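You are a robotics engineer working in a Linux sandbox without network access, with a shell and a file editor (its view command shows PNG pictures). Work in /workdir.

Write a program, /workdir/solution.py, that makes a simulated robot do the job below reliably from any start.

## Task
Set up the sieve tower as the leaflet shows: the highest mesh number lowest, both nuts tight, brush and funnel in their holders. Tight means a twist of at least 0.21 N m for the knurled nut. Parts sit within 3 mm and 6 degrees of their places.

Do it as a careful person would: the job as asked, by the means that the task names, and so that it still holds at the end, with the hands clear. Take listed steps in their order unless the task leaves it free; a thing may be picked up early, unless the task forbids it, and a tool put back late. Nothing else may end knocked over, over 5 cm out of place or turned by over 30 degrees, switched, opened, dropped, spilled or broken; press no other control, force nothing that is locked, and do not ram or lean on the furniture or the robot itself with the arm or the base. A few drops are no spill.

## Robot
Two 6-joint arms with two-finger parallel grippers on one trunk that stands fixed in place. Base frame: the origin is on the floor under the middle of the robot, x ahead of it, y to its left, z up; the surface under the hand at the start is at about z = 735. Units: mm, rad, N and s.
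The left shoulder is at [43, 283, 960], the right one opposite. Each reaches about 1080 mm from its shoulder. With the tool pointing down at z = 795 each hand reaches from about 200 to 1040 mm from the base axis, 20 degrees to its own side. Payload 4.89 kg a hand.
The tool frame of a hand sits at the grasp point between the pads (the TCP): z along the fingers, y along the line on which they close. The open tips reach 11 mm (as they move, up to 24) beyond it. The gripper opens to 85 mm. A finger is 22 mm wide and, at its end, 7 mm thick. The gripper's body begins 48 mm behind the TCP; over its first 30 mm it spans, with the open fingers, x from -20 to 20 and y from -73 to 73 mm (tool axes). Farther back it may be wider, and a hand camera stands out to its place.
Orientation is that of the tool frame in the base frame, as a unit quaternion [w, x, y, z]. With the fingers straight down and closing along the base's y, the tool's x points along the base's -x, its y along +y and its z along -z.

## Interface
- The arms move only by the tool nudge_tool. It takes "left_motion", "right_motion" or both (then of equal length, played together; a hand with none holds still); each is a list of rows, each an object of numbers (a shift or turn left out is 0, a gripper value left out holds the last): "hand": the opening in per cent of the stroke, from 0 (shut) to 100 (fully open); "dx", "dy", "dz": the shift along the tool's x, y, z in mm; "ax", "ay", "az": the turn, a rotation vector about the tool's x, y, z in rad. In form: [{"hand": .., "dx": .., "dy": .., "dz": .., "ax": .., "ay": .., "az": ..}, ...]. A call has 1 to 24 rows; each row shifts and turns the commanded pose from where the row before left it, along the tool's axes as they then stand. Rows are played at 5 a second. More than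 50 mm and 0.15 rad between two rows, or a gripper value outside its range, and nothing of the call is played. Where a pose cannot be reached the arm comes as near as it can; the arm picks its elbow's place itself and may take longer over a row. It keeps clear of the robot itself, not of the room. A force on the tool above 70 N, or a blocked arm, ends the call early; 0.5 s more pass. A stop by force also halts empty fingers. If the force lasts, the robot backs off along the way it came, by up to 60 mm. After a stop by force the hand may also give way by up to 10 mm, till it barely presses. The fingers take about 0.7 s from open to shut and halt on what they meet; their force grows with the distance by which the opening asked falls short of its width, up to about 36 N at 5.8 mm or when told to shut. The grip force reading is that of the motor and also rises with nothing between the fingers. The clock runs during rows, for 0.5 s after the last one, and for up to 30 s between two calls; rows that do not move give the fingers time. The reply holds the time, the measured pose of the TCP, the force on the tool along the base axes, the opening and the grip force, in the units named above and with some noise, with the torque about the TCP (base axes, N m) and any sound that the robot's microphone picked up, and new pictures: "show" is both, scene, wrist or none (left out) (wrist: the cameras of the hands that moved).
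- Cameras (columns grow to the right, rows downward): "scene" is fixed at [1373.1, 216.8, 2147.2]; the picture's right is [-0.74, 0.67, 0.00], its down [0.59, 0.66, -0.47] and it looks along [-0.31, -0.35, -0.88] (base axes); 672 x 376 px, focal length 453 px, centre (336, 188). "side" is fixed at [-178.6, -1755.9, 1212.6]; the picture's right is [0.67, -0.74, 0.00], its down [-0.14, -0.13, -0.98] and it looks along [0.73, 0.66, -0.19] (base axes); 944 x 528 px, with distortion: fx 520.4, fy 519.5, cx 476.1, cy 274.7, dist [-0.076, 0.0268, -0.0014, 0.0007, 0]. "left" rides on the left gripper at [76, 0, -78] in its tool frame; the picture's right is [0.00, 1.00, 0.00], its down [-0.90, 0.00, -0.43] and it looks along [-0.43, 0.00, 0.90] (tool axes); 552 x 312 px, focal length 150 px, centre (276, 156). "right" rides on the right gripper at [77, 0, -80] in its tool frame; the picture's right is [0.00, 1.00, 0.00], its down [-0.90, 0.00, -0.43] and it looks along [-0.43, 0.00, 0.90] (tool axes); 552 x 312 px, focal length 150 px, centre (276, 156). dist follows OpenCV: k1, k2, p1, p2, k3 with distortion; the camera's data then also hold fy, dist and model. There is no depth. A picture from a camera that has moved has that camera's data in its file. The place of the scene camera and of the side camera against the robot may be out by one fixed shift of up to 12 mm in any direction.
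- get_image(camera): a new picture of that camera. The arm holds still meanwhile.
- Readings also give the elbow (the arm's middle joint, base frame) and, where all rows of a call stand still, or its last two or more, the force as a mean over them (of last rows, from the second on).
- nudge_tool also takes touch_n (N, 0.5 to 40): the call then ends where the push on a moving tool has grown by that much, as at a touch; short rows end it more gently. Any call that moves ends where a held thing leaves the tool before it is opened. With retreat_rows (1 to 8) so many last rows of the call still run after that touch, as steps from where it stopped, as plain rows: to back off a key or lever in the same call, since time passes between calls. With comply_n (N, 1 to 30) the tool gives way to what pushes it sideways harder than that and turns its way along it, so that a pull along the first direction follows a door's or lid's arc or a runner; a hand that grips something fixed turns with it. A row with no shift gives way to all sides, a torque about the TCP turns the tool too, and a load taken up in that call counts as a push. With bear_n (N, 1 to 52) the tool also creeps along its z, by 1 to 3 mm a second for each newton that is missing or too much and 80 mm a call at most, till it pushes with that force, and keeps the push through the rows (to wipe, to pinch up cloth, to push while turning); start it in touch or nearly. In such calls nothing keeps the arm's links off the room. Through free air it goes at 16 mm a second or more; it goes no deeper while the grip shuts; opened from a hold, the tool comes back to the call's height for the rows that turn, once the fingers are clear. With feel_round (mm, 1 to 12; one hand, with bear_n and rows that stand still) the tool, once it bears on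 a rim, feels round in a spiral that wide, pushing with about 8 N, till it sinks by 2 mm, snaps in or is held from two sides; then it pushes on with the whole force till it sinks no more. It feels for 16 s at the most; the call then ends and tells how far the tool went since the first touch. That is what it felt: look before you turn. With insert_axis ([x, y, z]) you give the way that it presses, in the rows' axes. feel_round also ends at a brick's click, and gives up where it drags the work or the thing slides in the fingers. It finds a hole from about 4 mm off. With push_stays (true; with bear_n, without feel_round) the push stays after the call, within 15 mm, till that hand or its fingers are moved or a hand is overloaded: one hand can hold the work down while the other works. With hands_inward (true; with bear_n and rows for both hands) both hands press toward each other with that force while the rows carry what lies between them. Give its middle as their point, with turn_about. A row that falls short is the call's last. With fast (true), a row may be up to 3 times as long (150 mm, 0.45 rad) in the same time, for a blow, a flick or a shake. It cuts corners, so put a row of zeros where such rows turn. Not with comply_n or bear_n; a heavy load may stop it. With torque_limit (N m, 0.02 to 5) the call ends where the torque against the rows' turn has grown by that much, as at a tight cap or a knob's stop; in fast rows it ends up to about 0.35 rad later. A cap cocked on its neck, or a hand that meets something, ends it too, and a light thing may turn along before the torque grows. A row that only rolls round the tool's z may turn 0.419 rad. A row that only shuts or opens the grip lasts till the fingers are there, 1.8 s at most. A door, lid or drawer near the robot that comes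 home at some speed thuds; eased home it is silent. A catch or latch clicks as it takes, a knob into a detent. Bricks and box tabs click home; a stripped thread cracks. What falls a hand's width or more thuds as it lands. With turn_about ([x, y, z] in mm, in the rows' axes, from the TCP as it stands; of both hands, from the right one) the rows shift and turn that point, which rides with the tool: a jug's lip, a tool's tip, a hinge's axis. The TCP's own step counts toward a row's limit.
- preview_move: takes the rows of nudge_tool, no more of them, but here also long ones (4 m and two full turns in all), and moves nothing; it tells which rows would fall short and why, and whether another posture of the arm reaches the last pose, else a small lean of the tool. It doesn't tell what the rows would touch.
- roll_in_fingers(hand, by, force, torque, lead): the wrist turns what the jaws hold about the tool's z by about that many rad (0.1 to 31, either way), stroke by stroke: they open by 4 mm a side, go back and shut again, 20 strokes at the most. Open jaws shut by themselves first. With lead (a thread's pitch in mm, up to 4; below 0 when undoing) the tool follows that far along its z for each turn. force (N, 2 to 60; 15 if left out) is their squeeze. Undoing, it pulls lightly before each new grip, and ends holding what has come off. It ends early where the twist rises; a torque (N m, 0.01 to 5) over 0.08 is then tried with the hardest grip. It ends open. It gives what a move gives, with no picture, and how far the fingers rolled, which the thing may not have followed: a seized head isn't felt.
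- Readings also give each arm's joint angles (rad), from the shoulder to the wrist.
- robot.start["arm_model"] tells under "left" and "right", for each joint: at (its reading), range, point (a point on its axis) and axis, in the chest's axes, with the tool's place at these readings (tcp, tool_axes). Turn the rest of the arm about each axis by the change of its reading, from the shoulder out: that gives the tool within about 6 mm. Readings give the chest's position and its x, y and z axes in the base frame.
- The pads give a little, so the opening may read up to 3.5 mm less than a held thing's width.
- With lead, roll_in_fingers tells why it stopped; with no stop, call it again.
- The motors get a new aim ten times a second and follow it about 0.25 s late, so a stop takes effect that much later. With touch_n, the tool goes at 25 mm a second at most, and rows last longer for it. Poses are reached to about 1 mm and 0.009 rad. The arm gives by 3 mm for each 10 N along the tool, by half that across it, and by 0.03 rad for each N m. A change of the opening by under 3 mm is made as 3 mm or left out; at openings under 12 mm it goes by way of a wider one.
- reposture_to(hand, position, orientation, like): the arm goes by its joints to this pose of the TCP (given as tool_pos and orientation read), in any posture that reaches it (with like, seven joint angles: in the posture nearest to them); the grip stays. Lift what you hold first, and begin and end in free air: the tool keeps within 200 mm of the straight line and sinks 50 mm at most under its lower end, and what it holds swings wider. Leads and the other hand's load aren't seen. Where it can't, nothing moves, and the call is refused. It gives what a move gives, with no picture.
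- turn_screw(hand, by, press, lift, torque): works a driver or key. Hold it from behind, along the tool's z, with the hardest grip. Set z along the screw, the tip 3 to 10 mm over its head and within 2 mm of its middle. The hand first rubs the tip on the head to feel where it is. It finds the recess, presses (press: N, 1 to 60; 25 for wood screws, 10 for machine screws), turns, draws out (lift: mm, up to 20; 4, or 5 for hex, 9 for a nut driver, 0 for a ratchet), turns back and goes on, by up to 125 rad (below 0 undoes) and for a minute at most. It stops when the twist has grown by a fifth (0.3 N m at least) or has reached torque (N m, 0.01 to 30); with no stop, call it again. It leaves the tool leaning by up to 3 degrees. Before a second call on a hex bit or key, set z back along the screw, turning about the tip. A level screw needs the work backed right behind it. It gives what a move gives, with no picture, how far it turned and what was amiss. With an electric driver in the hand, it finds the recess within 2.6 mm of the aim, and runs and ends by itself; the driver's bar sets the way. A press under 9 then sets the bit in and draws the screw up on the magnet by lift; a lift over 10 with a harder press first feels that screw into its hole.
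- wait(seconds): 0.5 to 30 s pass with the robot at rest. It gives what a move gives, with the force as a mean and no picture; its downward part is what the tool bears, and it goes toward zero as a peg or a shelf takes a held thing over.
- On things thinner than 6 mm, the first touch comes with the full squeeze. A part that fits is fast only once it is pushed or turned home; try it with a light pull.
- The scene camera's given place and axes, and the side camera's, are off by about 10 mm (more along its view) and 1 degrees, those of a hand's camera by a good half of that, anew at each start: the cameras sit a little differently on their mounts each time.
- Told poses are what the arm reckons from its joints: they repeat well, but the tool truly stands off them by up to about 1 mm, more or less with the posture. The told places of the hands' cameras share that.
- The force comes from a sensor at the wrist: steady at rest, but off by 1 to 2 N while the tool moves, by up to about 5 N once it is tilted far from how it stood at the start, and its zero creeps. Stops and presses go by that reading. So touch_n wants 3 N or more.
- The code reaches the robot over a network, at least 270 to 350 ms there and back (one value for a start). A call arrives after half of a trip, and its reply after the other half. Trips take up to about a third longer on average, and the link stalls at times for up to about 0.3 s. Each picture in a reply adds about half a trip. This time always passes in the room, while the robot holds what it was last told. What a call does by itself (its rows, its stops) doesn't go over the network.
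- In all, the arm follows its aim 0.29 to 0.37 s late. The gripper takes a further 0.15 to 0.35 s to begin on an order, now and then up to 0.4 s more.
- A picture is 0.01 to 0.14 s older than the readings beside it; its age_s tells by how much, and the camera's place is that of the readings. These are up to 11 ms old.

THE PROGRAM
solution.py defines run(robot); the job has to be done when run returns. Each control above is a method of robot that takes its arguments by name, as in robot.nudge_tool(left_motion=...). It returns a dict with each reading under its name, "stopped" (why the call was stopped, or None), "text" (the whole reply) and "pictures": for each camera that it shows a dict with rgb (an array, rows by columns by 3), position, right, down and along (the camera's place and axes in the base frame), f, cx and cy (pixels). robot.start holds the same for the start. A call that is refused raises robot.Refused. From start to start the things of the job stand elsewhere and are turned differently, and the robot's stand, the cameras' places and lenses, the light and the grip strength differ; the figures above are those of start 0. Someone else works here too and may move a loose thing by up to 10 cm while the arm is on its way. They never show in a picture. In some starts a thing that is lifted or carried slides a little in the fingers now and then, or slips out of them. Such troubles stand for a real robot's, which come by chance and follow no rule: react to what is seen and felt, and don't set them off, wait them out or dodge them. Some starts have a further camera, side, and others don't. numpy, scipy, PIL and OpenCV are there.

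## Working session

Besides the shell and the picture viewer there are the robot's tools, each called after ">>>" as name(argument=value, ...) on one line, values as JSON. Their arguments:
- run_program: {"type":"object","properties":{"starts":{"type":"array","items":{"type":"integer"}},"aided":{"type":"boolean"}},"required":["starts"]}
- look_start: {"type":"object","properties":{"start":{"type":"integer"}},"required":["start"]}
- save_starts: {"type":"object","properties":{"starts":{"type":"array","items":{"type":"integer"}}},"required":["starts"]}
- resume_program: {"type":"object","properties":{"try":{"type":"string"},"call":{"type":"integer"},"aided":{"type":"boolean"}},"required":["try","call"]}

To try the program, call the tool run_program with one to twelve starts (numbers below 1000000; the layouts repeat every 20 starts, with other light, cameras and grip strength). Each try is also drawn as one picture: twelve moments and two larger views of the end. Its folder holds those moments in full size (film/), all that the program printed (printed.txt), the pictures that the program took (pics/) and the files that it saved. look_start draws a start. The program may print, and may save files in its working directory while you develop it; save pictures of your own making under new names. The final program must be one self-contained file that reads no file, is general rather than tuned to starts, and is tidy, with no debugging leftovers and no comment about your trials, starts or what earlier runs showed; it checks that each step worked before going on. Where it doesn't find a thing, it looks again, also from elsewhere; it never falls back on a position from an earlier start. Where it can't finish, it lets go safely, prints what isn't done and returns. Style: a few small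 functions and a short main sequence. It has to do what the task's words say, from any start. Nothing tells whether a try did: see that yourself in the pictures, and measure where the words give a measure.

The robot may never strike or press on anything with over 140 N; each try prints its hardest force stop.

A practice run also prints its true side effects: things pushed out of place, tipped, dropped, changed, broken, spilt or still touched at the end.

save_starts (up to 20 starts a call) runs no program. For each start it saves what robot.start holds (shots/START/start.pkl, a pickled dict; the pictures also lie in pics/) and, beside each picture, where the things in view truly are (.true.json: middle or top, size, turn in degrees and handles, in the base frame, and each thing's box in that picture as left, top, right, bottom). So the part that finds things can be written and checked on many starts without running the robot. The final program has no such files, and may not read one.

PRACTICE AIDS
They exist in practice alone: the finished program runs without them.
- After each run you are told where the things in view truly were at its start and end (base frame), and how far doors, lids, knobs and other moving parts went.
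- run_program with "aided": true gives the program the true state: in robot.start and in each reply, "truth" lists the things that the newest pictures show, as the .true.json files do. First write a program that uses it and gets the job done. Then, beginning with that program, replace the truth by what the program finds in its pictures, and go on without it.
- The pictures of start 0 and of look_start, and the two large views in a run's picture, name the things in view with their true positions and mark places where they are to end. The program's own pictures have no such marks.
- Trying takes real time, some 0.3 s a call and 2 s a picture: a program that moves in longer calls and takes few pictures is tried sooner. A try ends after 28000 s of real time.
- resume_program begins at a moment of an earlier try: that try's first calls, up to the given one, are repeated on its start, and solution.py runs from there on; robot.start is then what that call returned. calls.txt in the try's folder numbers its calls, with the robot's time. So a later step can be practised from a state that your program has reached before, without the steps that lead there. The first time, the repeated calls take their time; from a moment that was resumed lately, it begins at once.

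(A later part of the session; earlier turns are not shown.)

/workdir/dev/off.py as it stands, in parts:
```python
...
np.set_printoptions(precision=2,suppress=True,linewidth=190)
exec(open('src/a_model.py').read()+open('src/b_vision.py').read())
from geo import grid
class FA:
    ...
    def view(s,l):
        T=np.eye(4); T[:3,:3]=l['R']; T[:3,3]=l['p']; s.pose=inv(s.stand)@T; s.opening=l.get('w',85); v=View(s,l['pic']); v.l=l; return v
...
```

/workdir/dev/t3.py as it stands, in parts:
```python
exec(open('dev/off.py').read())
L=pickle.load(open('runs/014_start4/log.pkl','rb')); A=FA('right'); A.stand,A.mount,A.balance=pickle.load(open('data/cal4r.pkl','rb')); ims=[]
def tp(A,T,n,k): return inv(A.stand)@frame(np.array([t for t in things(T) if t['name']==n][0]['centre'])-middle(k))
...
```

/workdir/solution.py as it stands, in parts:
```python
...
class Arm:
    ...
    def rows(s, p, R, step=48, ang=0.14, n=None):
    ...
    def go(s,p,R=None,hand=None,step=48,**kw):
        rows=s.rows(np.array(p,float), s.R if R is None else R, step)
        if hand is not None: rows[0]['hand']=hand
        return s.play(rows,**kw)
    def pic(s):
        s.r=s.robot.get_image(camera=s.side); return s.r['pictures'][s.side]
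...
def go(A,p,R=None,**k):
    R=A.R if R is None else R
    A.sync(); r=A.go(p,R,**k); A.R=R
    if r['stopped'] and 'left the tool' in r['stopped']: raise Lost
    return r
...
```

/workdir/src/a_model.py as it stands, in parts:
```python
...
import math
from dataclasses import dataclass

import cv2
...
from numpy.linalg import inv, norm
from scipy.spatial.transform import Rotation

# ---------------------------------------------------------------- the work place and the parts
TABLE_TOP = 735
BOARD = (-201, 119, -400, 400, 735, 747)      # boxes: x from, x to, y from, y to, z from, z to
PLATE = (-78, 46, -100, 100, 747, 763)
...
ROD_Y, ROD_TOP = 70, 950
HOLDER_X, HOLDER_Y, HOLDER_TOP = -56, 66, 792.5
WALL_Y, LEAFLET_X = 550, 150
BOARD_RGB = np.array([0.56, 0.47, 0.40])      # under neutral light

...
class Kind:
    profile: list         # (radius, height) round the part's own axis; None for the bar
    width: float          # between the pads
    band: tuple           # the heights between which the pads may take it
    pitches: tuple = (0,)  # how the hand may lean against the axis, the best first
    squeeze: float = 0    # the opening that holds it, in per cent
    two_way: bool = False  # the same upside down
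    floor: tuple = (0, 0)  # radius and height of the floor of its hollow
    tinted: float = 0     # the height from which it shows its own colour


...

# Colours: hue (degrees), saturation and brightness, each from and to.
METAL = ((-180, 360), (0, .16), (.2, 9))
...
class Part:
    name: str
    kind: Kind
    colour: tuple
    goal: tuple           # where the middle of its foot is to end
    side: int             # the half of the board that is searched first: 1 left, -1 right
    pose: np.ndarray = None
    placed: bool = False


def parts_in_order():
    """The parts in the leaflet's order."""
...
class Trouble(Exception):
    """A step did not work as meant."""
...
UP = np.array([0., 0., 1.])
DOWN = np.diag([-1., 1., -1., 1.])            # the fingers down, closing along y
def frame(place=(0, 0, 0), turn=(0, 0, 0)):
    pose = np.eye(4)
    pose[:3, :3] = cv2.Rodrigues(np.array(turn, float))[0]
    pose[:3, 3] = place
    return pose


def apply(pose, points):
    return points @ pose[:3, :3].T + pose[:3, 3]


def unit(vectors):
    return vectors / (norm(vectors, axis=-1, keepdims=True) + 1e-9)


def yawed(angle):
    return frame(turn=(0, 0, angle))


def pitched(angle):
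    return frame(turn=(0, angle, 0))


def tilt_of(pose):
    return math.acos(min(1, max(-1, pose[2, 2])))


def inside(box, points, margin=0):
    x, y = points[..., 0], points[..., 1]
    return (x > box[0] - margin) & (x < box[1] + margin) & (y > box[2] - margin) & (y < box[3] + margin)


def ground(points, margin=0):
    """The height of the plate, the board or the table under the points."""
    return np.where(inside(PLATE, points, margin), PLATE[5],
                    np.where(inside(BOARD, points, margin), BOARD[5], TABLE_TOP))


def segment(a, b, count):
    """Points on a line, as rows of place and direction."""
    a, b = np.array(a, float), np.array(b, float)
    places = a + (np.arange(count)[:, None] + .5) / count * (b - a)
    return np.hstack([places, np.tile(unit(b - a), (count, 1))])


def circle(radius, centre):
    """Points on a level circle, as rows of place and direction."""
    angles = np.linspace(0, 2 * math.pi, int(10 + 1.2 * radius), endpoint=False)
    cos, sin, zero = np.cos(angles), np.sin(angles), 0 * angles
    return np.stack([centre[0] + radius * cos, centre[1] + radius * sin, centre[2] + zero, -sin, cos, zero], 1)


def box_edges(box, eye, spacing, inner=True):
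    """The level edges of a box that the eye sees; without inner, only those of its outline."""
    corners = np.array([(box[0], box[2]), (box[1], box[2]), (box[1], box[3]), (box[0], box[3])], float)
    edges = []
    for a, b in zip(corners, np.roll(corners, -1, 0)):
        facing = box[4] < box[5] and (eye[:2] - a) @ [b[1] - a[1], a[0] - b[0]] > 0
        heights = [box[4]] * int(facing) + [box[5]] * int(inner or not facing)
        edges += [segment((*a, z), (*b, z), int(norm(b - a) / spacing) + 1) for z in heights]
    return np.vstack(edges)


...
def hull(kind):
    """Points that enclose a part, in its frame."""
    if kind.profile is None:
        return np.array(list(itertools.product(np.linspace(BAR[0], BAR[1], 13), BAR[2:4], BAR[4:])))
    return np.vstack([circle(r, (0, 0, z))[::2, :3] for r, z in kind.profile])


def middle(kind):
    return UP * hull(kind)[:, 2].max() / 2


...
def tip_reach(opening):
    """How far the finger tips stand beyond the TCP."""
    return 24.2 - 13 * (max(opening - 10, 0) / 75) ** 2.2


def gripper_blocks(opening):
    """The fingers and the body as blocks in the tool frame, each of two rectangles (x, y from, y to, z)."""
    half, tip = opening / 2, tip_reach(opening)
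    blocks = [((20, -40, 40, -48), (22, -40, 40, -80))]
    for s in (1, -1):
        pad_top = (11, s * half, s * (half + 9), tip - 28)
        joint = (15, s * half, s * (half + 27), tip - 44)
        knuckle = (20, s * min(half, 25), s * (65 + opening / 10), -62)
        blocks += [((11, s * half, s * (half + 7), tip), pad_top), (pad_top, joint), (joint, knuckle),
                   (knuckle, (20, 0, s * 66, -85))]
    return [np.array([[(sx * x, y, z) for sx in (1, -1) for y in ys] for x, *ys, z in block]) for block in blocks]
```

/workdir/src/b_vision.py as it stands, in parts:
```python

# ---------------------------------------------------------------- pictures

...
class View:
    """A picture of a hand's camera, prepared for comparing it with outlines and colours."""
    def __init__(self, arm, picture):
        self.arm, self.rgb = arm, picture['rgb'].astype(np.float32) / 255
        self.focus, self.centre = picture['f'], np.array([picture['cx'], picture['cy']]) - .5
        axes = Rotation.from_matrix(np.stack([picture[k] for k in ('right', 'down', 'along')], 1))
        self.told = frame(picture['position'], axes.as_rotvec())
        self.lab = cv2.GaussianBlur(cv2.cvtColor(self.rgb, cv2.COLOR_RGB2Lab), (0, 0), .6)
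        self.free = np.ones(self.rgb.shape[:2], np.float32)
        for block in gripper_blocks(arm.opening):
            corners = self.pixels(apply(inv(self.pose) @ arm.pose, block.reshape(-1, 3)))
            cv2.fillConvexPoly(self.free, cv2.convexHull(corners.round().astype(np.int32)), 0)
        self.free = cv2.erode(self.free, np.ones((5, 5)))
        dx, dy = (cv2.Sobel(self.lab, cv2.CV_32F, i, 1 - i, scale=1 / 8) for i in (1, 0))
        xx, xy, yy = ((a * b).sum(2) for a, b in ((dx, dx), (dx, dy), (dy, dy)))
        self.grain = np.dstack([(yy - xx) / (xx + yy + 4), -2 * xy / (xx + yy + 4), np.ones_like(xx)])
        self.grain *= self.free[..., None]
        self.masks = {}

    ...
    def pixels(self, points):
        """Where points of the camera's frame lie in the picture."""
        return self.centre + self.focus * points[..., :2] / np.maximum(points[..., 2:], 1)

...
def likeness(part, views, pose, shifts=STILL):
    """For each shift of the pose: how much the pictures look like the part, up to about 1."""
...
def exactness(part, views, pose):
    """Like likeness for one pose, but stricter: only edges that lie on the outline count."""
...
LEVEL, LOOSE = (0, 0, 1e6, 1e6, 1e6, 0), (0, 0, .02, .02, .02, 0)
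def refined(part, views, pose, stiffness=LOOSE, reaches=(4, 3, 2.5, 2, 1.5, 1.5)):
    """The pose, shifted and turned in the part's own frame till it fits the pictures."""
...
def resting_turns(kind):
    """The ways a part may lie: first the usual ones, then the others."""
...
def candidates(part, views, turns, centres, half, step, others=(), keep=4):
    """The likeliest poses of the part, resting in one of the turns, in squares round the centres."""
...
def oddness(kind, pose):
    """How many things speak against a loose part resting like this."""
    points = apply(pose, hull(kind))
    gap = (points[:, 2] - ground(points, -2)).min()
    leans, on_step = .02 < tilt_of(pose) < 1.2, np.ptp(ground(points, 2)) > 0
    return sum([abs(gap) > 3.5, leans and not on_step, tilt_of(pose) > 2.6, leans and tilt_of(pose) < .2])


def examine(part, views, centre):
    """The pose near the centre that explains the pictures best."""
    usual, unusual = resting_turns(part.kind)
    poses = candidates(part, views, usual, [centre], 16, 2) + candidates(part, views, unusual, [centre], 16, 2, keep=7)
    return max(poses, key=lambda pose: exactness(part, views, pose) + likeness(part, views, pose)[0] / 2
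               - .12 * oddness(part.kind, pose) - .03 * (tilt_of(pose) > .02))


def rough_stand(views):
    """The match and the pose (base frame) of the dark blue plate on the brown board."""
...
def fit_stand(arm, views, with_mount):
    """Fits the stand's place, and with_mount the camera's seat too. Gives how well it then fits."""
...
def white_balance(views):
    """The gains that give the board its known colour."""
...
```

```bash
cd /workdir; export OMP_NUM_THREADS=1; python3 - <<'E'
import pickle,numpy as np
print({(tuple(np.round(d['chest position'])),tuple(d['arm_model']['left']['point'][0]),tuple(d['arm_model']['right']['point'][0])) for d in (pickle.load(open(f'shots/{s}/start.pkl','rb')) for s in range(20))})
import re
a=open('src/a_model.py').read()
a=a.replace("from scipy.spatial.transform import Rotation\n","from scipy.ndimage import maximum_filter1d\nfrom scipy.spatial import ConvexHull\nfrom scipy.spatial.distance import cdist\nfrom scipy.spatial.transform import Rotation\n")
a=a.replace("from dataclasses import dataclass\n","from dataclasses import dataclass, field\n")
a=a.replace("WALL_Y, LEAFLET_X = 550, 150\n","SOCKETS = ((4, -304.6), (77, -149.6))         # wooden, fixed to the board\nWALL_Y, LEAFLET_X = 550, 150\n")
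old=a[a.index("    pitches: tuple = (0,)"):a.index("# Colours:")]
new='''    depth: float          # how far it goes down into or over its seat
    pitches: tuple = (0,)  # how the hand may lean against the axis when it sets it there
    squeeze: float = 0    # the opening that holds it, in per cent
    two_way: bool = False  # the same upside down
    floor: tuple = (0, 0)  # radius and height of the floor of its hollow
    tinted: float = 0     # the height from which it shows its own colour


PAN = Kind([(0, 0), (29.5, 0), (29.5, 25), (26.7, 25)], 59, (10, 25), 6, (0, .2, -.2), floor=(26.7, 4))
SIEVE = Kind([(26, 0), (26, 5), (29.5, 5), (29.5, 20), (26.5, 20)], 59, (6.5, 20), 5, (0, .2, -.2), floor=(26.5, 5.3))
LID = Kind([(26, 0), (26, 5), (29.5, 5), (29.5, 11), (13, 11), (13, 23), (0, 23)], 26, (12.5, 23), 5, (0, .2, -.2))
CLAMP = Kind(None, 24, (2, 10), 37, two_way=True)
BUFFER = Kind([(5, 0), (11, 0), (11, 12), (5, 12)], 22, (2, 12), 27, squeeze=18, two_way=True)
NUT = Kind([(3.3, 0), (14, 0), (14, 13), (3.3, 13)], 28, (2.5, 13), 15, two_way=True)
FUNNEL = Kind([(3.5, 0), (3.5, 32), (21.5, 56), (21.5, 66), (20, 66), (0, 66)], 44, (44, 66), 30,
              (-.5, -.7, -.9), tinted=62)
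BRUSH = Kind([(6, 0), (6, 76), (7.7, 95.5), (0, 95.5)], 12, (35, 70), 30, (-.5, -.7, -.9), tinted=76)
ANY_PITCH = (0, .2, -.2, .4, -.4, .6, -.6, 1, -1, 1.57, -1.57)

'''
a=a.replace(old,new)
a=a.replace("    placed: bool = False\n","    placed: bool = False\n    misses: list = field(default_factory=list)    # where it was looked for in vain\n")
a=a.replace('''def tilt_of(pose):''','''def raised(pose, height):
    return frame(UP * height) @ pose


def tilt_of(pose):''')
a=a.replace('''def segment(a, b, count):''','''def corners(box):
    return np.array(list(itertools.product(box[:2], box[2:4], box[4:])), float)


def segment(a, b, count):''')
a=a.replace("    corners = np.array([(box[0], box[2]), (box[1], box[2]), (box[1], box[3]), (box[0], box[3])], float)","    ends = corners(box)[[0, 4, 6, 2], :2]").replace("zip(corners, np.roll(corners, -1, 0))","zip(ends, np.roll(ends, -1, 0))")
a=a.replace('''    """The fingers and the body as blocks in the tool frame, each of two rectangles (x, y from, y to, z)."""''','''    """The corners of the blocks that the fingers and the body fill in the tool frame, the pads first."""''')
old=a[a.index("    blocks = [((20, -40"):]
new='''    cuts = [(11, half, half + 7, tip), (11, half, half + 9, tip - 28), (15, half, half + 27, tip - 44),
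            (20, min(half, 25), 65 + opening / 10, -62), (20, 0, 66, -85)]      # x, y from, y to, z
    fingers = [[(sx * x, side * y, z) for x, *ys, z in pair for sx in (1, -1) for y in ys]
               for pair in zip(cuts, cuts[1:]) for side in (1, -1)]
    return np.array(fingers + [corners((-21, 21, -40, 40, -80, -48))])
'''
a=a.replace(old,new)
open('src/a_model.py','w').write(a)
b=open('src/b_vision.py').read()
b=b.replace('''            corners = self.pixels(apply(inv(self.pose) @ arm.pose, block.reshape(-1, 3)))
            cv2.fillConvexPoly(self.free, cv2.convexHull(corners.round().astype(np.int32)), 0)''','''            covered = self.pixels(apply(inv(self.pose) @ arm.pose, block))
            cv2.fillConvexPoly(self.free, cv2.convexHull(covered.round().astype(np.int32)), 0)''')
open('src/b_vision.py','w').write(b)
E
cat > src/c_arm.py <<'E'

# ---------------------------------------------------------------- the arms

def angles_of(tool):
    """The lean (a level rotation vector) and the yaw that together turn DOWN into the tool's pose."""
    lean = unit(np.cross(tool[:3, 2], UP)) * tilt_of(tool @ DOWN)
    level = frame(turn=-lean) @ tool @ DOWN
    return np.array([*lean[:2], math.atan2(level[1, 0], level[0, 0])])


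def between(start, end, step):
    """Tool poses from start to end, at most step apart. The wrist never winds past half a turn."""
    a, b = (np.r_[pose[:3, 3], angles_of(pose)] for pose in (start, end))
    count = int(max(norm((b - a)[:3]) / step, norm((b - a)[3:]) / .1)) + 2
    return [frame(v[:3], (*v[3:5], 0)) @ yawed(v[5]) @ DOWN for v in np.linspace(a, b, count)]


def change_between(start, end):
    """The shift and the turn from one pose to another, in the axes of the first."""
    change = inv(start) @ end
    return np.r_[change[:3, 3], Rotation.from_matrix(change[:3, :3]).as_rotvec()]


def aimed(place, yaw=0, pitch=0):
    return frame(place) @ yawed(yaw) @ pitched(pitch) @ DOWN


class Arm:
    """One arm, with its own reckoning of where the stand is and how its camera sits."""

    def __init__(self, robot, name, side):
        self.robot, self.name, self.side, self.reply = robot, name, side, robot.start
        self.shoulder = np.add(robot.start['chest position'], robot.start['arm_model'][name]['point'][0])
        self.stand, self.mount, self.balance = np.eye(4), np.zeros(6), np.ones(3)
        self.part, self.held = None, None     # what it holds, and its pose in the tool frame

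    @property
    def pose(self):
        turn = Rotation.from_quat(np.roll(self.reply[f'{self.name}_orientation'], -1))
        return inv(self.stand) @ frame(self.reply[f'{self.name}_tool_pos'], turn.as_rotvec())

    @property
    def opening(self):
        return self.reply[f'{self.name}_gripper_width']

    def wrist(self, tool):
        """Where the three wrist joints would be, and how far the arm would stretch."""
        shoulder, last = apply(inv(self.stand), self.shoulder), apply(tool, -242 * UP)
        x, y, _ = last - shoulder
        heading = math.atan2(y, x) + self.side * math.asin(min(1, 134 / math.hypot(x, y)))
        outward = self.side * np.array([-math.sin(heading), math.cos(heading), 0])
        second = last + 100 * self.side * unit(np.cross(outward, tool[:3, 2]))
        first = second + 127 * outward
        return np.array([first, second, last]), norm(first - shoulder)

    def reaches(self, tool):
        return 170 < self.wrist(tool)[1] < 800

    def within_reach(self, tool):
        """The pose, drawn towards the shoulder as far as need be."""
        inward = unit((apply(inv(self.stand), self.shoulder) - tool[:3, 3]) * [1, 1, 0])
        poses = (frame(inward * shift) @ tool for shift in range(0, 400, 10))
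        return next((pose for pose in poses if self.reaches(pose)), tool)

    def play(self, rows, **options):
        """Plays the rows. Tells whether a touch ended them."""
        for first in range(0, len(rows), 24):
            self.reply = self.robot.nudge_tool(**{f'{self.name}_motion': rows[first:first + 24]}, **options)
            stop = self.reply['stopped']
            if stop and any(word in stop for word in ('left the tool', 'passed its limit', 'blocked')):
                raise Trouble(stop)
            if stop:
                return True
        return False

    def move(self, target, step=45, **options):
        path = between(self.pose, target, step)
        return self.play([dict(zip(('dx', 'dy', 'dz', 'ax', 'ay', 'az'), change_between(a, b).tolist()))
                          for a, b in zip(path, path[1:])], **options)

    def ease(self, target, step=12):
        """Moves slowly and stops at a touch. One touch may be the sensor's error; a second is not."""
        if all(self.move(target, size, touch_n=5) for size in (step, 4)):
            raise Trouble('something is in the way')

    def settle(self, target):
        """Takes out what a move left of its error."""
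        for _ in range(4):
            error = change_between(self.pose, target)
            if norm(error[:3]) < .35 and norm(error[3:]) < .003:
                break
            self.move(target, 5)
        if norm(change_between(self.pose, target)[:3]) > 2:
            raise Trouble('the hand did not get where it was sent')

    def open(self, width):
        self.play([{'hand': min(100, width / .85)}])
        self.part = None

    def look(self):
        return View(self, self.robot.get_image(camera=self.name)['pictures'][self.name])


# ---------------------------------------------------------------- keeping clear of things

CAMERA_AND_WRIST = [corners(box) for box in ((20, 100, -22, 22, -110, -58), (-50, -20, -22, 22, -105, -72),
                                             (-40, 40, -40, 40, -240, -85))]
FIXTURES = np.vstack(
    [circle(8 if z < 915 else 4, (0, y, z))[::2] for y in (-ROD_Y, ROD_Y) for z in np.arange(ROD_TOP, 765, -12.3)]
    + [circle(10.5, (HOLDER_X, y, z)) for y in (-HOLDER_Y, HOLDER_Y) for z in (777, HOLDER_TOP)]
    + [circle(13, (*place, z)) for place in SOCKETS for z in (761, 775)])[:, :3]


def room_gap(points):
    """How far the points are from the ground, the wall and the leaning leaflet."""
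    x, y, z = np.moveaxis(points, -1, 0)
    return np.min([z - ground(points), WALL_Y - y, (LEAFLET_X - x) * .87 + (z - TABLE_TOP) * .5], 0)


class Space:
    """Tells how near an arm's hand, and what it holds, would come to the parts and the fixtures."""

    def __init__(self, arm, parts, opening, load=()):
        self.arm, self.opening = arm, opening
        self.points = np.vstack([FIXTURES] + [apply(p.pose, hull(p.kind)) for p in parts if p.pose is not None])
        self.blocks = np.array([*gripper_blocks(opening), *CAMERA_AND_WRIST, *load])
        self.faces = np.array([ConvexHull(block).equations for block in self.blocks], np.float32)
        self.slack = np.r_[.5, .5, np.full(len(self.blocks) - 2, 4), 75, 60, 60]

    def gaps(self, tool):
        """The room that is left round each block of the hand and each wrist joint."""
        local, joints = apply(inv(tool), self.points).astype(np.float32), self.arm.wrist(tool)[0]
        local = local[norm(local[:, :2], axis=1) < 140]
        to_points = (self.faces[..., :3] @ local.T + self.faces[..., 3:]).max(1).min(1, initial=99)
        return np.r_[np.minimum(to_points, room_gap(apply(tool, self.blocks)).min(1)),
                     np.minimum(cdist(joints, self.points).min(1), room_gap(joints))] - self.slack

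    def strain(self, tool):
        """How awkward it is to come straight down to this pose; infinite where it cannot be done."""
        *lean, yaw = angles_of(tool)
        top = max(1010 * inside(PLATE, tool[:3, 3], 10) - tool[2, 3], 50)
        if (abs(yaw) > 2.15 or norm(lean) > 1.15 or abs(tool[2, 1]) > .2 or self.arm.side * tool[1, 3] < -130
                or not self.arm.reaches(raised(tool, top))):
            return math.inf
        gaps = np.min([self.gaps(raised(tool, height)) for height in (0, 20, 50, 90, 140)], 0)
        if gaps.min() < 0:
            return math.inf
        return (np.maximum(14 - gaps, 0) ** 2).sum() / 40 + abs(yaw) + 6 * norm(lean) + 15 * abs(tool[2, 1])

    def clear_height(self, tool, lowest):
        """The least height at which the hand passes safely here."""
        for height in np.arange(lowest, 1130, 30):
            if self.gaps(raised(tool, height - tool[2, 3])).min() > 12:
                return height
        return max(lowest, 1040)
E
cat > src/d_job.py <<'E'

# ---------------------------------------------------------------- getting about

class Cell:
    """The two arms and the parts."""

    def __init__(self, robot):
        self.arms = [Arm(robot, 'left', 1), Arm(robot, 'right', -1)]
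        self.parts, self.working = parts_in_order(), None

    def besides(self, part):
        return [other for other in self.parts if other is not part]

    def use(self, arm):
        """Takes the other arm out of this one's way."""
        other, self.working = self.working, None
        if other not in (None, arm):
            place = apply(inv(other.stand), other.shoulder)[0] + 340, other.side * 340, 1020
            travel(self, other, aimed(place))
        self.working = arm


def travel(cell, arm, target):
    """Brings the hand to the target, over whatever is in the way. A load stays as low as it safely can."""
    if cell.working:
        cell.use(arm)
    load, lowest = [], 880
    if arm.part:
        body = hull(arm.part.kind)
        load = [apply(arm.held, corners(np.ravel([body.min(0), body.max(0)], 'F')))]
        lowest = 790 + arm.pose[2, 3] - apply(arm.pose @ arm.held, body)[:, 2].min()
    space, path = Space(arm, cell.besides(arm.part), arm.opening, load), between(arm.pose, target, 14)
    needed = maximum_filter1d([space.clear_height(pose, lowest) for pose in path], 7)
    needed = np.minimum(np.maximum.accumulate(needed), np.maximum.accumulate(needed[::-1])[::-1])
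    heights = np.maximum(needed, min(arm.pose[2, 3], target[2, 3]))
    for height, leg in itertools.groupby(zip(heights[1:], path[1:]), key=lambda stop: stop[0]):
        end = list(leg)[-1][1]
        change_height(arm, height)
        arm.move(raised(end, height - end[2, 3]), 25 if load else 45)
    if norm(arm.pose[:2, 3] - target[:2, 3]) > 15:
        arm.ease(raised(target, max(0, arm.pose[2, 3] - target[2, 3] - 30)))
    change_height(arm, target[2, 3])


def change_height(arm, height):
    rise = height - arm.pose[2, 3]
    if rise < -2:
        arm.ease(raised(arm.pose, rise))
    elif rise > 2:
        arm.move(raised(arm.pose, rise), 25)


def look_from(cell, arm, tool):
    travel(cell, arm, arm.within_reach(tool))
    return arm.look()


# ---------------------------------------------------------------- finding things

def find_stand(arm):
    """Looks down from high up, from several places if need be, till the stand is seen."""
    for x, y in ((480, 200), (650, 200), (560, 50), (380, 100)):
        arm.move(aimed((x, arm.side * y, 1130), 0, .3))
        match, stand = rough_stand([arm.look()])
        if match > .5:
            return stand
    raise Trouble('the stand was not found')


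def calibrate(cell, arm):
    """Measures the stand's place and the camera's seat from pictures of the stand."""
    s, views = arm.side, []
    high = [(-60, 60, 1120, 0, .2), (0, 0, 990, 0, 0), (0, 20, 990, 1.5, 0), (-30, 60, 990, -.75, .3),
            (0, 20, 990, -1.5, 0), (-130, 100, 990, -.6, -.3)]
    low = [(-130, 100, 880, -.6, -.3), (-130, 0, 880, 0, -.4), (-115, -30, 850, .5, -.45)]
    for stops in (high, low):
        views += [look_from(cell, arm, aimed((x, s * y, z), s * yaw, pitch)) for x, y, z, yaw, pitch in stops]
        if fit_stand(arm, views, True) < .5:
            raise Trouble('the stand could not be measured')
    arm.balance = white_balance(views)


def nearest(views, place):
    return sorted(views, key=lambda view: norm(view.pose[:2, 3] - place[:2]))[:4]


def centre_of(part):
    return apply(part.pose, middle(part.kind))


def search(cell, part, views):
    """The likeliest pose of the part: at first on its own half of the board, later anywhere and any way up."""
    usual, unusual = resting_turns(part.kind)
    taken = [(centre_of(p)[:2], min(p.kind.width, 30) * .8) for p in cell.besides(part) if p.pose is not None]
    taken += [(place, 20) for place in part.misses[-3:]] + [((0, 0), 20)] * (not part.misses)
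    found = []
    for tile in itertools.product((-192, -64, 64), part.side * np.arange(-384 if part.misses else 0, 385, 128)):
        near = nearest(views, np.array(tile))
        for turns in [usual] + [unusual[::2]] * bool(part.misses):
            found += [(likeness(part, near, pose)[0] - .1 * (turns is not usual) - .1 * oddness(part.kind, pose), pose)
                      for pose in candidates(part, near, turns, [tile], 64, 4, taken, keep=1)]
    return max(found, key=lambda f: f[0])[1]


def survey(cell):
    """Looks over the whole board and finds the loose parts that are not where they were last seen."""
    views = []
    for arm in sorted(cell.arms, key=lambda arm: arm is not cell.working):
        views += [look_from(cell, arm, aimed((x, arm.side * y, 1000), 0, .2))
                  for x, y in ((-160, 130), (0, 130), (0, 300), (-160, 300))]
    loose = sorted((part for part in cell.parts if not part.placed), key=lambda part: part.kind is not SIEVE)
    for part in loose:
        if part.pose is not None and likeness(part, nearest(views, centre_of(part)), part.pose)[0] < .25:
            part.pose = None
    for part in loose:
        if part.pose is None:
            part.pose = search(cell, part, views)


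def close_views(cell, part):
    """Two near pictures of the part, from different sides."""
    centre, options = centre_of(part), []
    for arm in cell.arms:
        space = Space(arm, cell.parts, 85)
        for yaw, pitch, away in itertools.product(np.arange(-2, 2.1, .4), (0, -.3, .3, -.6), (75, 130, 220)):
            tool = aimed(centre, yaw, pitch) @ frame(-away * UP)
            strain = space.strain(tool) + away / 20 + 3 * (arm is not cell.working) - arm.side * centre[1] / 30
            options.append((strain, arm, tool, unit(apply(tool, np.array([77, 0, -80])) - centre)))
    strain, arm, first, ray = min(options, key=lambda o: o[0])
    if strain == math.inf:
        raise Trouble(f'the {part.name} is out of reach')
    second = min((o for o in options if o[1] is arm), key=lambda o: o[0] - 12 * min(norm(o[3] - ray), .7))[2]
    return [look_from(cell, arm, tool) for tool in (first, second)]


def goal_of(part):
    return frame(part.goal) @ yawed(math.pi / 2 * (part.kind is CLAMP))


def locate(cell, part):
    """Measures the part's pose from near by. Where it is not as last seen, looks for it anew."""
    for _ in range(6):
        if part.pose is None:
            survey(cell)
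        views, centre = close_views(cell, part), centre_of(part)
        if norm(centre[:2] - part.goal[:2]) < 25:
            poses = [refined(part, views, raised(goal_of(part), height)) for height in (0, 4, 8, 12)]
            part.pose = max(poses, key=lambda pose: exactness(part, views, pose))
            if likeness(part, views, part.pose)[0] > .4:
                return
        part.pose = examine(part, views, centre[:2])
        if likeness(part, views, part.pose)[0] > .4:
            return
        part.pose = None
        part.misses.append(centre[:2])
    raise Trouble(f'the {part.name} was not found')


# ---------------------------------------------------------------- choosing a grasp

def grasp_for(kind, pitch, lying):
    """The tool's pose in the part's frame."""
    height = np.mean(kind.band) if lying else kind.band[0] + 11 * abs(math.sin(pitch)) + 9 * math.cos(pitch)
    return aimed(height * UP, 0, pitch) @ frame((9 - tip_reach(kind.width)) * UP)


def off_ground(tool, kind):
    """The pose, raised as far as keeps the finger tips off the ground."""
    tips = apply(tool, np.vstack([gripper_blocks(kind.width + more)[:2, :4] for more in (0, 16)]))
    return raised(tool, max(0, (ground(tips, 2) + 2 - tips[..., 2]).max()))


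def easiest_hold(space, kind, pose, grasp):
    """Of the turns that leave a part at this pose the same, the easiest to grasp: its strain and pose."""
    flips = [np.eye(4)] + [frame(2 * middle(kind)) @ pitched(math.pi)] * kind.two_way
    level = math.atan2(pose[2, 1], pose[2, 0]) if tilt_of(pose) > .05 and kind is not CLAMP else 0
    options = []
    for flip, angle in itertools.product(flips, np.arange(0, 6.2, math.pi / (1 if kind is CLAMP else 12))):
        turned = pose @ yawed(level + angle) @ flip
        tool = off_ground(turned @ grasp, kind)
        options.append((space.strain(tool) + 2 * (tool - turned @ grasp)[2, 3], turned))
    return min(options, key=lambda o: o[0])


def plan(cell, part, start, end, pitches):
    """The arm, the part's turn and the grasp that bring it most easily from start to end; None if none can."""
    ways = []
    for arm in cell.arms:
        space = Space(arm, cell.besides(part), part.kind.width + 16)
        for pitch in pitches:
            grasp = grasp_for(part.kind, pitch, 1 < tilt_of(start) < 2.1)
            strain, turned = easiest_hold(space, part.kind, start, grasp)
            if strain < math.inf:
                strain += easiest_hold(space, part.kind, end, grasp)[0] - arm.side * start[1, 3] / 30
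                ways.append((strain, arm, turned, grasp))
    best = min(ways, key=lambda way: way[0], default=[math.inf])
    return best[1:] if best[0] < math.inf else None


def free_places(cell, part):
    """Poses in which the part could be laid on the board, those before the stand first."""
    points, body = Space(cell.arms[0], cell.besides(part), 85).points, hull(part.kind)
    turns = resting_turns(part.kind)[1][:36:6] if part.kind in (FUNNEL, BRUSH) else [yawed(math.pi / 2)]
    spots = sorted(itertools.product(range(-140, 60, 35), range(-315, 316, 35)), key=lambda s: math.dist(s, (-140, 0)))
    for spot, turn in itertools.product(spots, turns):
        pose = frame(spot + (0,)) @ turn @ frame(-middle(part.kind))
        filled = apply(pose, body)
        if (inside(BOARD, filled, -15).all() and not inside(PLATE, filled, 20).any()
                and cdist(filled[:, :2], points[:, :2]).min() > 30):
            yield raised(pose, BOARD[5] - filled[:, 2].min())


def next_move(cell, part):
    """Where to bring the part and how: to its goal if one sure grasp does that, else to a free place first."""
    kind, goal = part.kind, goal_of(part)
    if abs(part.pose[2, 2]) > .993 or kind in (FUNNEL, BRUSH):
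        way = plan(cell, part, part.pose, goal, kind.pitches)
        if way:
            return goal, way
    for rest in itertools.islice(free_places(cell, part), 30):
        way = plan(cell, part, rest, goal, kind.pitches) and plan(cell, part, part.pose, rest, ANY_PITCH)
        if way:
            return rest, way
    raise Trouble(f'no way was found to grasp the {part.name}')


# ---------------------------------------------------------------- handling

def check_grip(arm, part):
    if not -5 < arm.opening - part.kind.width < 3:
        raise Trouble(f'the {part.name} is not rightly between the fingers')


def pick(cell, part, arm, pose, grasp):
    """Goes down to the part, makes sure that it is still there, and grips it."""
    kind = part.kind
    arm.open(kind.width + 16)
    travel(cell, arm, raised(off_ground(pose @ grasp, kind), 30))
    arm.ease(off_ground(pose @ grasp, kind), 5)
    views = [arm.look()]
    seen = refined(part, views, pose, LEVEL)
    if likeness(part, views, seen)[0] < .25 or norm(seen[:3, 3] - pose[:3, 3]) > 5:
        raise Trouble(f'the {part.name} has moved')
    arm.settle(off_ground(seen @ grasp, kind))
    arm.play([{'hand': kind.squeeze}])
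    arm.part, arm.held = part, inv(arm.pose) @ seen
    check_grip(arm, part)


def measure_hold(arm):
    """Sees how the part now sits in the fingers; it may have slid."""
    part, views = arm.part, [arm.look()]
    check_grip(arm, part)
    return refined(part, views, arm.pose @ arm.held, (.1, 1e6, .1, 1e6, 3, 1e6))


def seat(arm, kind, tool):
    """Lowers the part into its seat. Where it stands on a rim instead, feels for the way in."""
    def seated(play=2):
        return arm.pose[2, 3] - tool[2, 3] < play + 8 * (kind is NUT)

    def press(x=0, y=0):
        arm.move(frame((x, y, -5)) @ tool, 2, touch_n=5)
        return seated()

    if press() or press():
        return
    if kind in (SIEVE, LID):
        for angle in np.arange(0, 6, math.pi / 3):
            x, y = 1.8 * math.cos(angle), 1.8 * math.sin(angle)
            arm.settle(frame((x, y, kind.depth + 4)) @ tool)
            if press(x, y):
                return
    else:
        for _ in range(2):
            arm.play([{}, {}], bear_n=10, feel_round=3, insert_axis=(-tool[2, :3]).tolist())
            arm.move(raised(arm.pose, tool[2, 3] - 5 - arm.pose[2, 3]), 2, touch_n=5)
            if seated():
                return
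    if not seated(4.5):
        raise Trouble('the part did not go into its seat')


def put(cell, arm, end):
    """Carries the held part to the pose, sets it down and lets go."""
    part, kind = arm.part, arm.part.kind
    at_goal = np.allclose(end, goal_of(part))
    strain, end = easiest_hold(Space(arm, cell.besides(part), kind.width + 16), kind, end, inv(arm.held))
    if strain == math.inf:
        raise Trouble(f'the {part.name} cannot be set down as it is held')
    travel(cell, arm, raised(off_ground(end @ inv(arm.held), kind), kind.depth * at_goal + 16))
    arm.held = inv(arm.pose) @ measure_hold(arm)
    tool = off_ground(end @ inv(arm.held), kind)
    arm.settle(raised(tool, kind.depth * at_goal + 7))
    if at_goal:
        seat(arm, kind, tool)
    else:
        arm.move(raised(tool, -8), 2, touch_n=4)
    part.pose = end
    arm.open(kind.width + 16)


def tighten(cell, nut):
    """Runs the nut down its rod and tightens it."""
    pose = frame((*nut.goal[:2], centre_of(nut)[2] - middle(NUT)[2]))
    way = plan(cell, nut, pose, pose, NUT.pitches)
    if not way:
        raise Trouble(f'the {nut.name} is out of reach')
    arm, pose, grasp = way
    arm.open(NUT.width + 14)
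    travel(cell, arm, pose @ grasp)
    arm.settle(pose @ grasp)
    for _ in range(6):
        arm.reply = arm.robot.roll_in_fingers(hand=arm.name, by=25, force=15, torque=.28, lead=1.25)
        if 'rose to the torque' in arm.reply['text']:
            arm.open(NUT.width + 14)
            return
    raise Trouble(f'the {nut.name} did not come tight')


def is_at_goal(part, above=0):
    """Whether the part was seen upright at its goal, or at most so much above it."""
    x, y, z = centre_of(part) - middle(part.kind) - part.goal
    return math.hypot(x, y) < 3 and -3 < z < 3 + above and abs(part.pose[2, 2]) > math.cos(.1)


def let_go(cell):
    """Sets down whatever a hand still holds: on a free place, or failing that where it is."""
    arm = cell.working
    part = arm.part
    if part and arm.opening > max(part.kind.squeeze * .85 + .8, 4):
        try:
            put(cell, arm, next(free_places(cell, part)))
        except (Trouble, StopIteration):
            arm.move(raised(arm.pose, TABLE_TOP - arm.pose[2, 3]), 5, touch_n=4)
    elif part:
        part.pose = frame((*(arm.pose @ arm.held)[:2, 3], BOARD[5]))
    arm.open(max(arm.opening + 16, 45))


def install(cell, part):
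    """Works on the part till it is seen at its goal, and, if it is a nut, tight."""
    tight = part.kind is not NUT
    for _ in range(12):
        try:
            locate(cell, part)
            if tight and is_at_goal(part):
                part.pose, part.placed = goal_of(part), True
                return
            if part.kind is NUT and is_at_goal(part, 12):
                tighten(cell, part)
                tight = True
            else:
                end, way = next_move(cell, part)
                pick(cell, part, *way)
                put(cell, way[0], end)
        except (Trouble, cell.working.robot.Refused) as trouble:
            print(f'{part.name}: {trouble}')
            let_go(cell)
    raise Trouble(f'the {part.name} could not be put in its place')


def prepare(cell):
    """Finds the stand, lets each arm measure it, and finds the parts."""
    left, right = cell.arms
    right.move(aimed((400, -330, 1050)))
    left.stand = find_stand(left)
    for arm in cell.arms:
        arm.stand = left.stand
        cell.use(arm)
        calibrate(cell, arm)
    survey(cell)


def run(robot):
    cell = Cell(robot)
    try:
        prepare(cell)
        for part in cell.parts:
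            install(cell, part)
    except (Trouble, robot.Refused) as trouble:
        print(f'Stopped: {trouble}')
    cell.use(None)
    undone = [part.name for part in cell.parts if not part.placed]
    print('Not done: ' + ', '.join(undone) if undone else 'The sieve tower is set up.')
E
cat > dev/debug.py <<'E'

# ================= DEBUG (dev builds only)
import pickle, time, functools, traceback
np.set_printoptions(precision=1, suppress=True, linewidth=200)
TN={'catch pan':'catch pan','sieve 325':'purple sieve','sieve 200':'blue sieve','sieve 150':'teal sieve','sieve 100':'green sieve','sieve 80':'yellow sieve','sieve 60':'orange sieve','sieve 40':'red sieve','lid':'sieve lid','clamp bar':'clamp bar','right buffer':'rubber buffer','left buffer':'rubber buffer','right nut':'knurled nut','left nut':'knurled nut','funnel':'powder funnel','brush':'sieve brush'}
class G: truth=None; log=[]; tag=''; cell=None; calls=0; t0=time.time(); stand=None; out=open('dbg.txt','w'); states={}
def P(*a): print(*a,file=G.out,flush=True)
class Proxy:
    def __init__(s,r): s.r=r; s.start=r.start; s.Refused=r.Refused
    def __getattr__(s,n):
        def f(**k):
            G.calls+=1; r=getattr(s.r,n)(**k)
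            if n=='get_image': G.truth=r.get('truth'); G.pic=r['pictures'][k['camera']]
            elif n=='roll_in_fingers': P('   roll',r[k['hand']+'_tool_pos'],[l for l in r['text'].split('\n') if not l.startswith(('left','right','chest'))])
            elif r['stopped'] and 'as was asked' not in r['stopped']: P('   STOP',G.calls,r['stopped'])
            if 'sound' in r['text'] or 'heard' in r['text']: P('   SOUND',G.calls,[l for l in r['text'].split('\n') if 'sound' in l or 'heard' in l])
            G.clock=r.get('clock',getattr(G,'clock',0)); return r
        return f
def vs(part,pose,arm=None):
    T=G.truth
    if T is None or pose is None: return ''
    T=T['things'] if isinstance(T,dict) else T; arm=arm or G.cell.working
    c=apply(arm.stand@pose,middle(part.kind)); L=[t for t in T if t['name']==TN[part.name]]
    if not L: return 'unseen'
    t=min(L,key=lambda t:norm(c-t['centre'])); return f"err {c-t['centre']} truetilt {t['tilt']}"
def desc(part,pose): return f"{apply(pose,middle(part.kind))} tilt {math.degrees(tilt_of(pose)):.0f}"
def wrap(name,before=None,after=None):
    f=globals()[name]
    def g(*a,**k):
        old=G.tag; G.tag=name
        if before: before(*a,**k)
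        try: r=f(*a,**k)
        finally: G.tag=old
        if after: after(r,*a,**k)
        return r
    globals()[name]=g
_look=Arm.look
def look(s):
    v=_look(s); v.n=len(G.log)
    G.log.append(dict(tag=G.tag,part=getattr(G,'part',''),side=s.name,pic=dict(G.pic,rgb=cv2.imencode('.png',G.pic['rgb'],[16,1])[1]),truth=G.truth,T=s.stand@s.pose,w=s.opening,stand=s.stand,mount=s.mount,balance=s.balance,held=s.held,call=G.calls))
    return v
Arm.look=look
def state(cell): return dict(arms=[(a.stand,a.mount,a.balance) for a in cell.arms],parts=[(p.pose,p.placed) for p in cell.parts],working=cell.arms.index(cell.working))
def b_install(cell,part):
    G.part=part.name; G.states[G.calls]=state(cell); P(f'== {part.name} call {G.calls} clock {G.clock:.0f} real {time.time()-G.t0:.0f}')
wrap('install',b_install)
wrap('calibrate',None,lambda r,cell,arm:P('cal',arm.name,arm.stand[:3,3],'yaw %.4f'%math.atan2(arm.stand[1,0],arm.stand[0,0]),arm.mount,arm.balance*100))
wrap('fit_stand',None,lambda r,arm,*a:P('  fit_stand %.2f'%r,arm.stand[:3,3],arm.mount))
wrap('search',None,lambda r,cell,part,views:P('  search',part.name,desc(part,r),'%.2f'%likeness(part,nearest(views,r[:3,3]),r)[0]))
wrap('survey',lambda cell:P('  survey',G.calls))
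def a_cv(r,cell,part): G.views=r
wrap('close_views',None,a_cv)
def a_loc(r,cell,part):
    V=G.views; P('  located',[v.n for v in V],V[0].arm.name,desc(part,part.pose),'like %.2f ex %.2f'%(likeness(part,V,part.pose)[0],exactness(part,V,part.pose)),vs(part,part.pose),'GOAL' if is_at_goal(part) else '')
wrap('locate',None,a_loc)
wrap('examine',None,lambda r,part,V,c: likeness(part,V,r)[0]>.4 or P('  MISS',[v.n for v in V],desc(part,r),'like %.2f'%likeness(part,V,r)[0],vs(part,r)))
wrap('next_move',None,lambda r,cell,part:P('  plan',r[1][0].name,'to',r[0][:3,3],'angles',np.degrees(angles_of(r[1][1]@r[1][2]))))
def a_pick(r,cell,part,arm,pose,grasp): P('  picked',len(G.log)-1,'w',arm.opening,'shift',(arm.pose@arm.held-pose)[:3,3],vs(part,arm.pose@arm.held,arm))
wrap('pick',None,a_pick)
wrap('measure_hold',None,lambda r,arm:P('  hold',len(G.log)-1,'w',arm.opening,'change',change_between(arm.pose@arm.held,r)*[1,1,1,57,57,57],vs(arm.part,r,arm),'angles',np.degrees(angles_of(arm.pose))))
def b_seat(arm,kind,tool): G.c0=G.calls
wrap('seat',b_seat,lambda r,arm,kind,tool:P('  seated calls',G.calls-G.c0,(arm.pose-tool)[:3,3],'F',arm.reply[arm.name+'_ft_force']))
wrap('let_go',lambda cell:P('  TROUBLE',G.calls,traceback.format_exc().split('\n')[-2],cell.working.pose[:3,3],'w',cell.working.opening))
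wrap('tighten'); wrap('find_stand')
_Cell=Cell
def Cell(robot): G.cell=_Cell(robot); return G.cell
_run=run
def run(robot):
    if RESUME:
        st=pickle.loads(RESUME); robot.start.update(robot.wait(seconds=.5)); robot.start.setdefault('arm_model',{h:{'point':[[60,420*s,0]]} for h,s in(('left',1),('right',-1))}); G.clock=0
        def prepare(cell):
            for a,v in zip(cell.arms,st['arms']): a.stand,a.mount,a.balance=map(np.array,v)
            for p,v in zip(cell.parts,st['parts']): p.pose,p.placed=(None if v[0] is None else np.array(v[0])),v[1]
            cell.working=cell.arms[st['working']]
        globals()['prepare']=prepare; _i=install; globals()['install']=lambda c,p:p.placed or _i(c,p)
    try: _run(Proxy(robot))
    except Exception: P(traceback.format_exc()); print(traceback.format_exc())
    P(f'END calls {G.calls} clock {G.clock:.0f} real {time.time()-G.t0:.0f} pics {len(G.log)} undone',[p.name for p in G.cell.parts if not p.placed])
    pickle.dump(dict(log=G.log,states=G.states),open('log.pkl','wb'))
E
cat > dev/build.sh <<'E'
#!/bin/bash
# dev/build.sh [final | runs/X call]
cd /workdir
cat src/a_model.py src/b_vision.py src/c_arm.py src/d_job.py > solution.py
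[ "$1" = final ] && exit
cat dev/debug.py >> solution.py
python3 - "$@" <<'P' >> solution.py
import sys,pickle,numpy as np
def L(o): return o.tolist() if isinstance(o,np.ndarray) else {k:L(v) for k,v in o.items()} if isinstance(o,dict) else [L(v) for v in o] if isinstance(o,(list,tuple)) else o
print('RESUME=',repr(pickle.dumps(L(pickle.load(open(sys.argv[1]+'/log.pkl','rb'))['states'][int(sys.argv[2])]))) if len(sys.argv)>2 else None)
P
E
chmod +x dev/build.sh; dev/build.sh; python3 -c "
exec(open('solution.py').read().split('# ================= DEBUG')[0]); print('ok')"; df -h /workdir | tail -1; du -sh runs
```

```text
{((np.float64(-0.0), np.float64(-0.0), np.float64(960.0)), (60.0, 420.0, 0.0), (60.0, -420.0, 0.0))}
ok
/dev/vda        252G  2.1G   80G   3% /
414M	runs
```

```bash
cd /workdir; export OMP_NUM_THREADS=1; cat > dev/t6.py <<'E'
import sys,pickle,json,time,glob
exec(open('solution.py').read().split('# ================= DEBUG')[0])
np.set_printoptions(precision=0,suppress=True,linewidth=190)
TN={'catch pan':'catch pan','sieve 325':'purple sieve','sieve 200':'blue sieve','sieve 150':'teal sieve','sieve 100':'green sieve','sieve 80':'yellow sieve','sieve 60':'orange sieve','sieve 40':'red sieve','lid':'sieve lid','clamp bar':'clamp bar','right buffer':'rubber buffer','left buffer':'rubber buffer','right nut':'knurled nut','left nut':'knurled nut','funnel':'powder funnel','brush':'sieve brush'}
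class R: pass
for s in map(int,sys.argv[1:]):
    r=R(); r.start=pickle.load(open(f'shots/{s}/start.pkl','rb')); cell=Cell(r)
    if s==0: print(cell.arms[0].wrist(cell.arms[0].pose),cell.arms[1].wrist(cell.arms[1].pose))
    T={}
    for f in glob.glob(f'shots/{s}/pics/*.true.json'):
        for t in json.load(open(f))['things']: T[t['name'],tuple(t['centre'])]=t
    T=list(T.values()); b=[t for t in T if t['name']=='sieve brush'][0]['centre']; O=np.array([b[0]-4,b[1]+304.6,0])
    for a in cell.arms: a.stand=frame(O)
    for p in cell.parts:
        L=[t for t in T if t['name']==TN[p.name]]
        if not L: continue
        t=L[0]; T.remove(t); c=np.array(t['centre'])-O; turn=yawed(math.radians(t['yaw'])*(p.kind is CLAMP))
        if t['tilt']>3 and t['tilt']<170:
            d=min(((abs(c[0]-BOARD[0]),math.pi),(abs(c[0]-BOARD[1]),0),(abs(c[1]-400),math.pi/2),(abs(c[1]+400),-math.pi/2)))[1]
            turn=yawed(d)@pitched(math.radians(t['tilt']))
        p.pose=frame(c)@turn@frame(-middle(p.kind))
    out=[]; t0=time.time()
    for p in cell.parts:
        if p.pose is None: continue
        txt=''
        for k in range(3):
            try: end,(arm,pose,grasp)=next_move(cell,p)
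            except Trouble as e: txt+=' FAIL'+str(centre_of(p)); break
            sp=Space(arm,cell.besides(p),p.kind.width+16); s1=sp.strain(off_ground(pose@grasp,p.kind)); s2,e=easiest_hold(sp,p.kind,end,grasp); A=np.degrees(angles_of(pose@grasp)); B=np.degrees(angles_of(e@grasp))
            txt+=f" {arm.name[0]}({norm(A[:2]):.0f},{A[2]:.0f}|{s1:.0f})>({norm(B[:2]):.0f},{B[2]:.0f}|{s2:.0f})"; p.pose=end
            if np.allclose(end,goal_of(p)): break
        out.append(p.name.replace('sieve ','')+txt)
    print(s,O[:2],round(time.time()-t0),'; '.join(out))
E
python3 dev/t6.py 0 11 7 3
```

```text
(array([[ 556.,  352., 1294.],
       [ 540.,  226., 1294.],
       [ 640.,  214., 1294.]]), np.float64(601.6528616759584)) (array([[ 580., -357., 1242.],
       [ 566., -231., 1242.],
       [ 665., -220., 1242.]]), np.float64(594.3528525016212))
0 [726.  48.] 7 catch pan l(0,0|0)>(0,45|5); 325 l(0,0|2)>(0,45|7); 200 l(0,0|1)>(0,45|7); 150 l(0,0|1)>(0,45|6); 100 l(11,30|2)>(11,-45|17); 80 l(0,0|1)>(0,45|6); 60 l(0,-30|1)>(0,45|3); 40 l(0,0|1)>(0,45|3); lid r(0,0|0)>(0,45|2); clamp bar r(0,-86|8)>(0,90|4); right buffer r(0,0|6)>(0,90|5); left buffer r(0,60|4)>(0,-0|6) l(0,-0|6)>(0,90|5); right nut r(0,45|7)>(0,0|1); left nut r(0,0|6)>(0,-0|5) l(0,-0|5)>(0,0|1); funnel r(29,60|4)>(29,0|3); brush r(29,0|7)>(29,0|7)
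11 [826.  48.] 10 catch pan l(0,0|0)>(0,45|5); 325 l(11,-45|2)>(11,-0|2) l(0,-0|1)>(0,45|7); 200 l(0,0|1)>(0,45|7); 150 l(0,0|1)>(0,45|6); 100 l(0,0|1)>(0,45|6); 80 l(11,45|2)>(11,45|15); 60 l(0,0|1)>(0,45|3); 40 r(11,0|2)>(11,45|6); lid r(11,0|1)>(11,45|4); clamp bar r(0,77|7)>(0,90|8) l(0,90|8)>(0,90|4); right buffer FAIL[ -12. -362.  753.]; left buffer r(0,30|9)>(0,-0|6) l(0,-0|6)>(0,90|5); right nut FAIL[  91. -264.  753.]; left nut r(9,-0|1)>(34,-75|11) l(0,-0|5)>(0,0|1); funnel r(29,60|4)>(29,0|3); brush r(29,0|7)>(29,0|7)
7 [476.  98.] 18 catch pan l(0,0|0)>(0,45|5); 325 l(0,0|1)>(0,45|7); 200 l(0,0|0)>(0,45|7); 150 l(0,0|1)>(0,45|6); 100 l(0,0|1)>(0,45|6); 80 l(11,0|2)>(11,45|15); 60 l(0,0|1)>(0,45|3); 40 l(0,0|1)>(0,45|3); lid l(0,45|1)>(0,45|2); clamp bar r(0,24|7)>(0,90|4); right buffer r(0,0|3)>(0,90|5); left buffer r(11,45|9)>(11,-105|9) l(0,15|7)>(0,90|5); right nut r(0,0|6)>(0,0|1); left nut FAIL[-216. -306.  748.]; funnel r(29,0|3)>(29,0|3); brush r(29,0|7)>(29,0|7)
3 [576. 148.] 5 catch pan l(0,0|0)>(0,45|5); 325 l(0,0|1)>(0,45|7); 200 l(0,-0|0)>(23,-15|3) l(0,-0|1)>(0,45|7); 150 l(0,0|1)>(0,45|6); 100 l(0,0|0)>(0,45|6); 80 l(0,0|1)>(0,45|6); 60 l(0,0|1)>(0,45|3); 40 l(0,0|1)>(0,45|3); lid r(0,0|0)>(0,45|2); clamp bar r(0,77|7)>(0,90|4); right buffer r(0,0|6)>(0,90|5); left buffer r(0,30|7)>(0,90|5); right nut r(0,0|6)>(0,0|1); left nut r(0,0|6)>(0,0|1); funnel r(29,45|4)>(29,0|3); brush r(29,0|7)>(29,0|7)
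```

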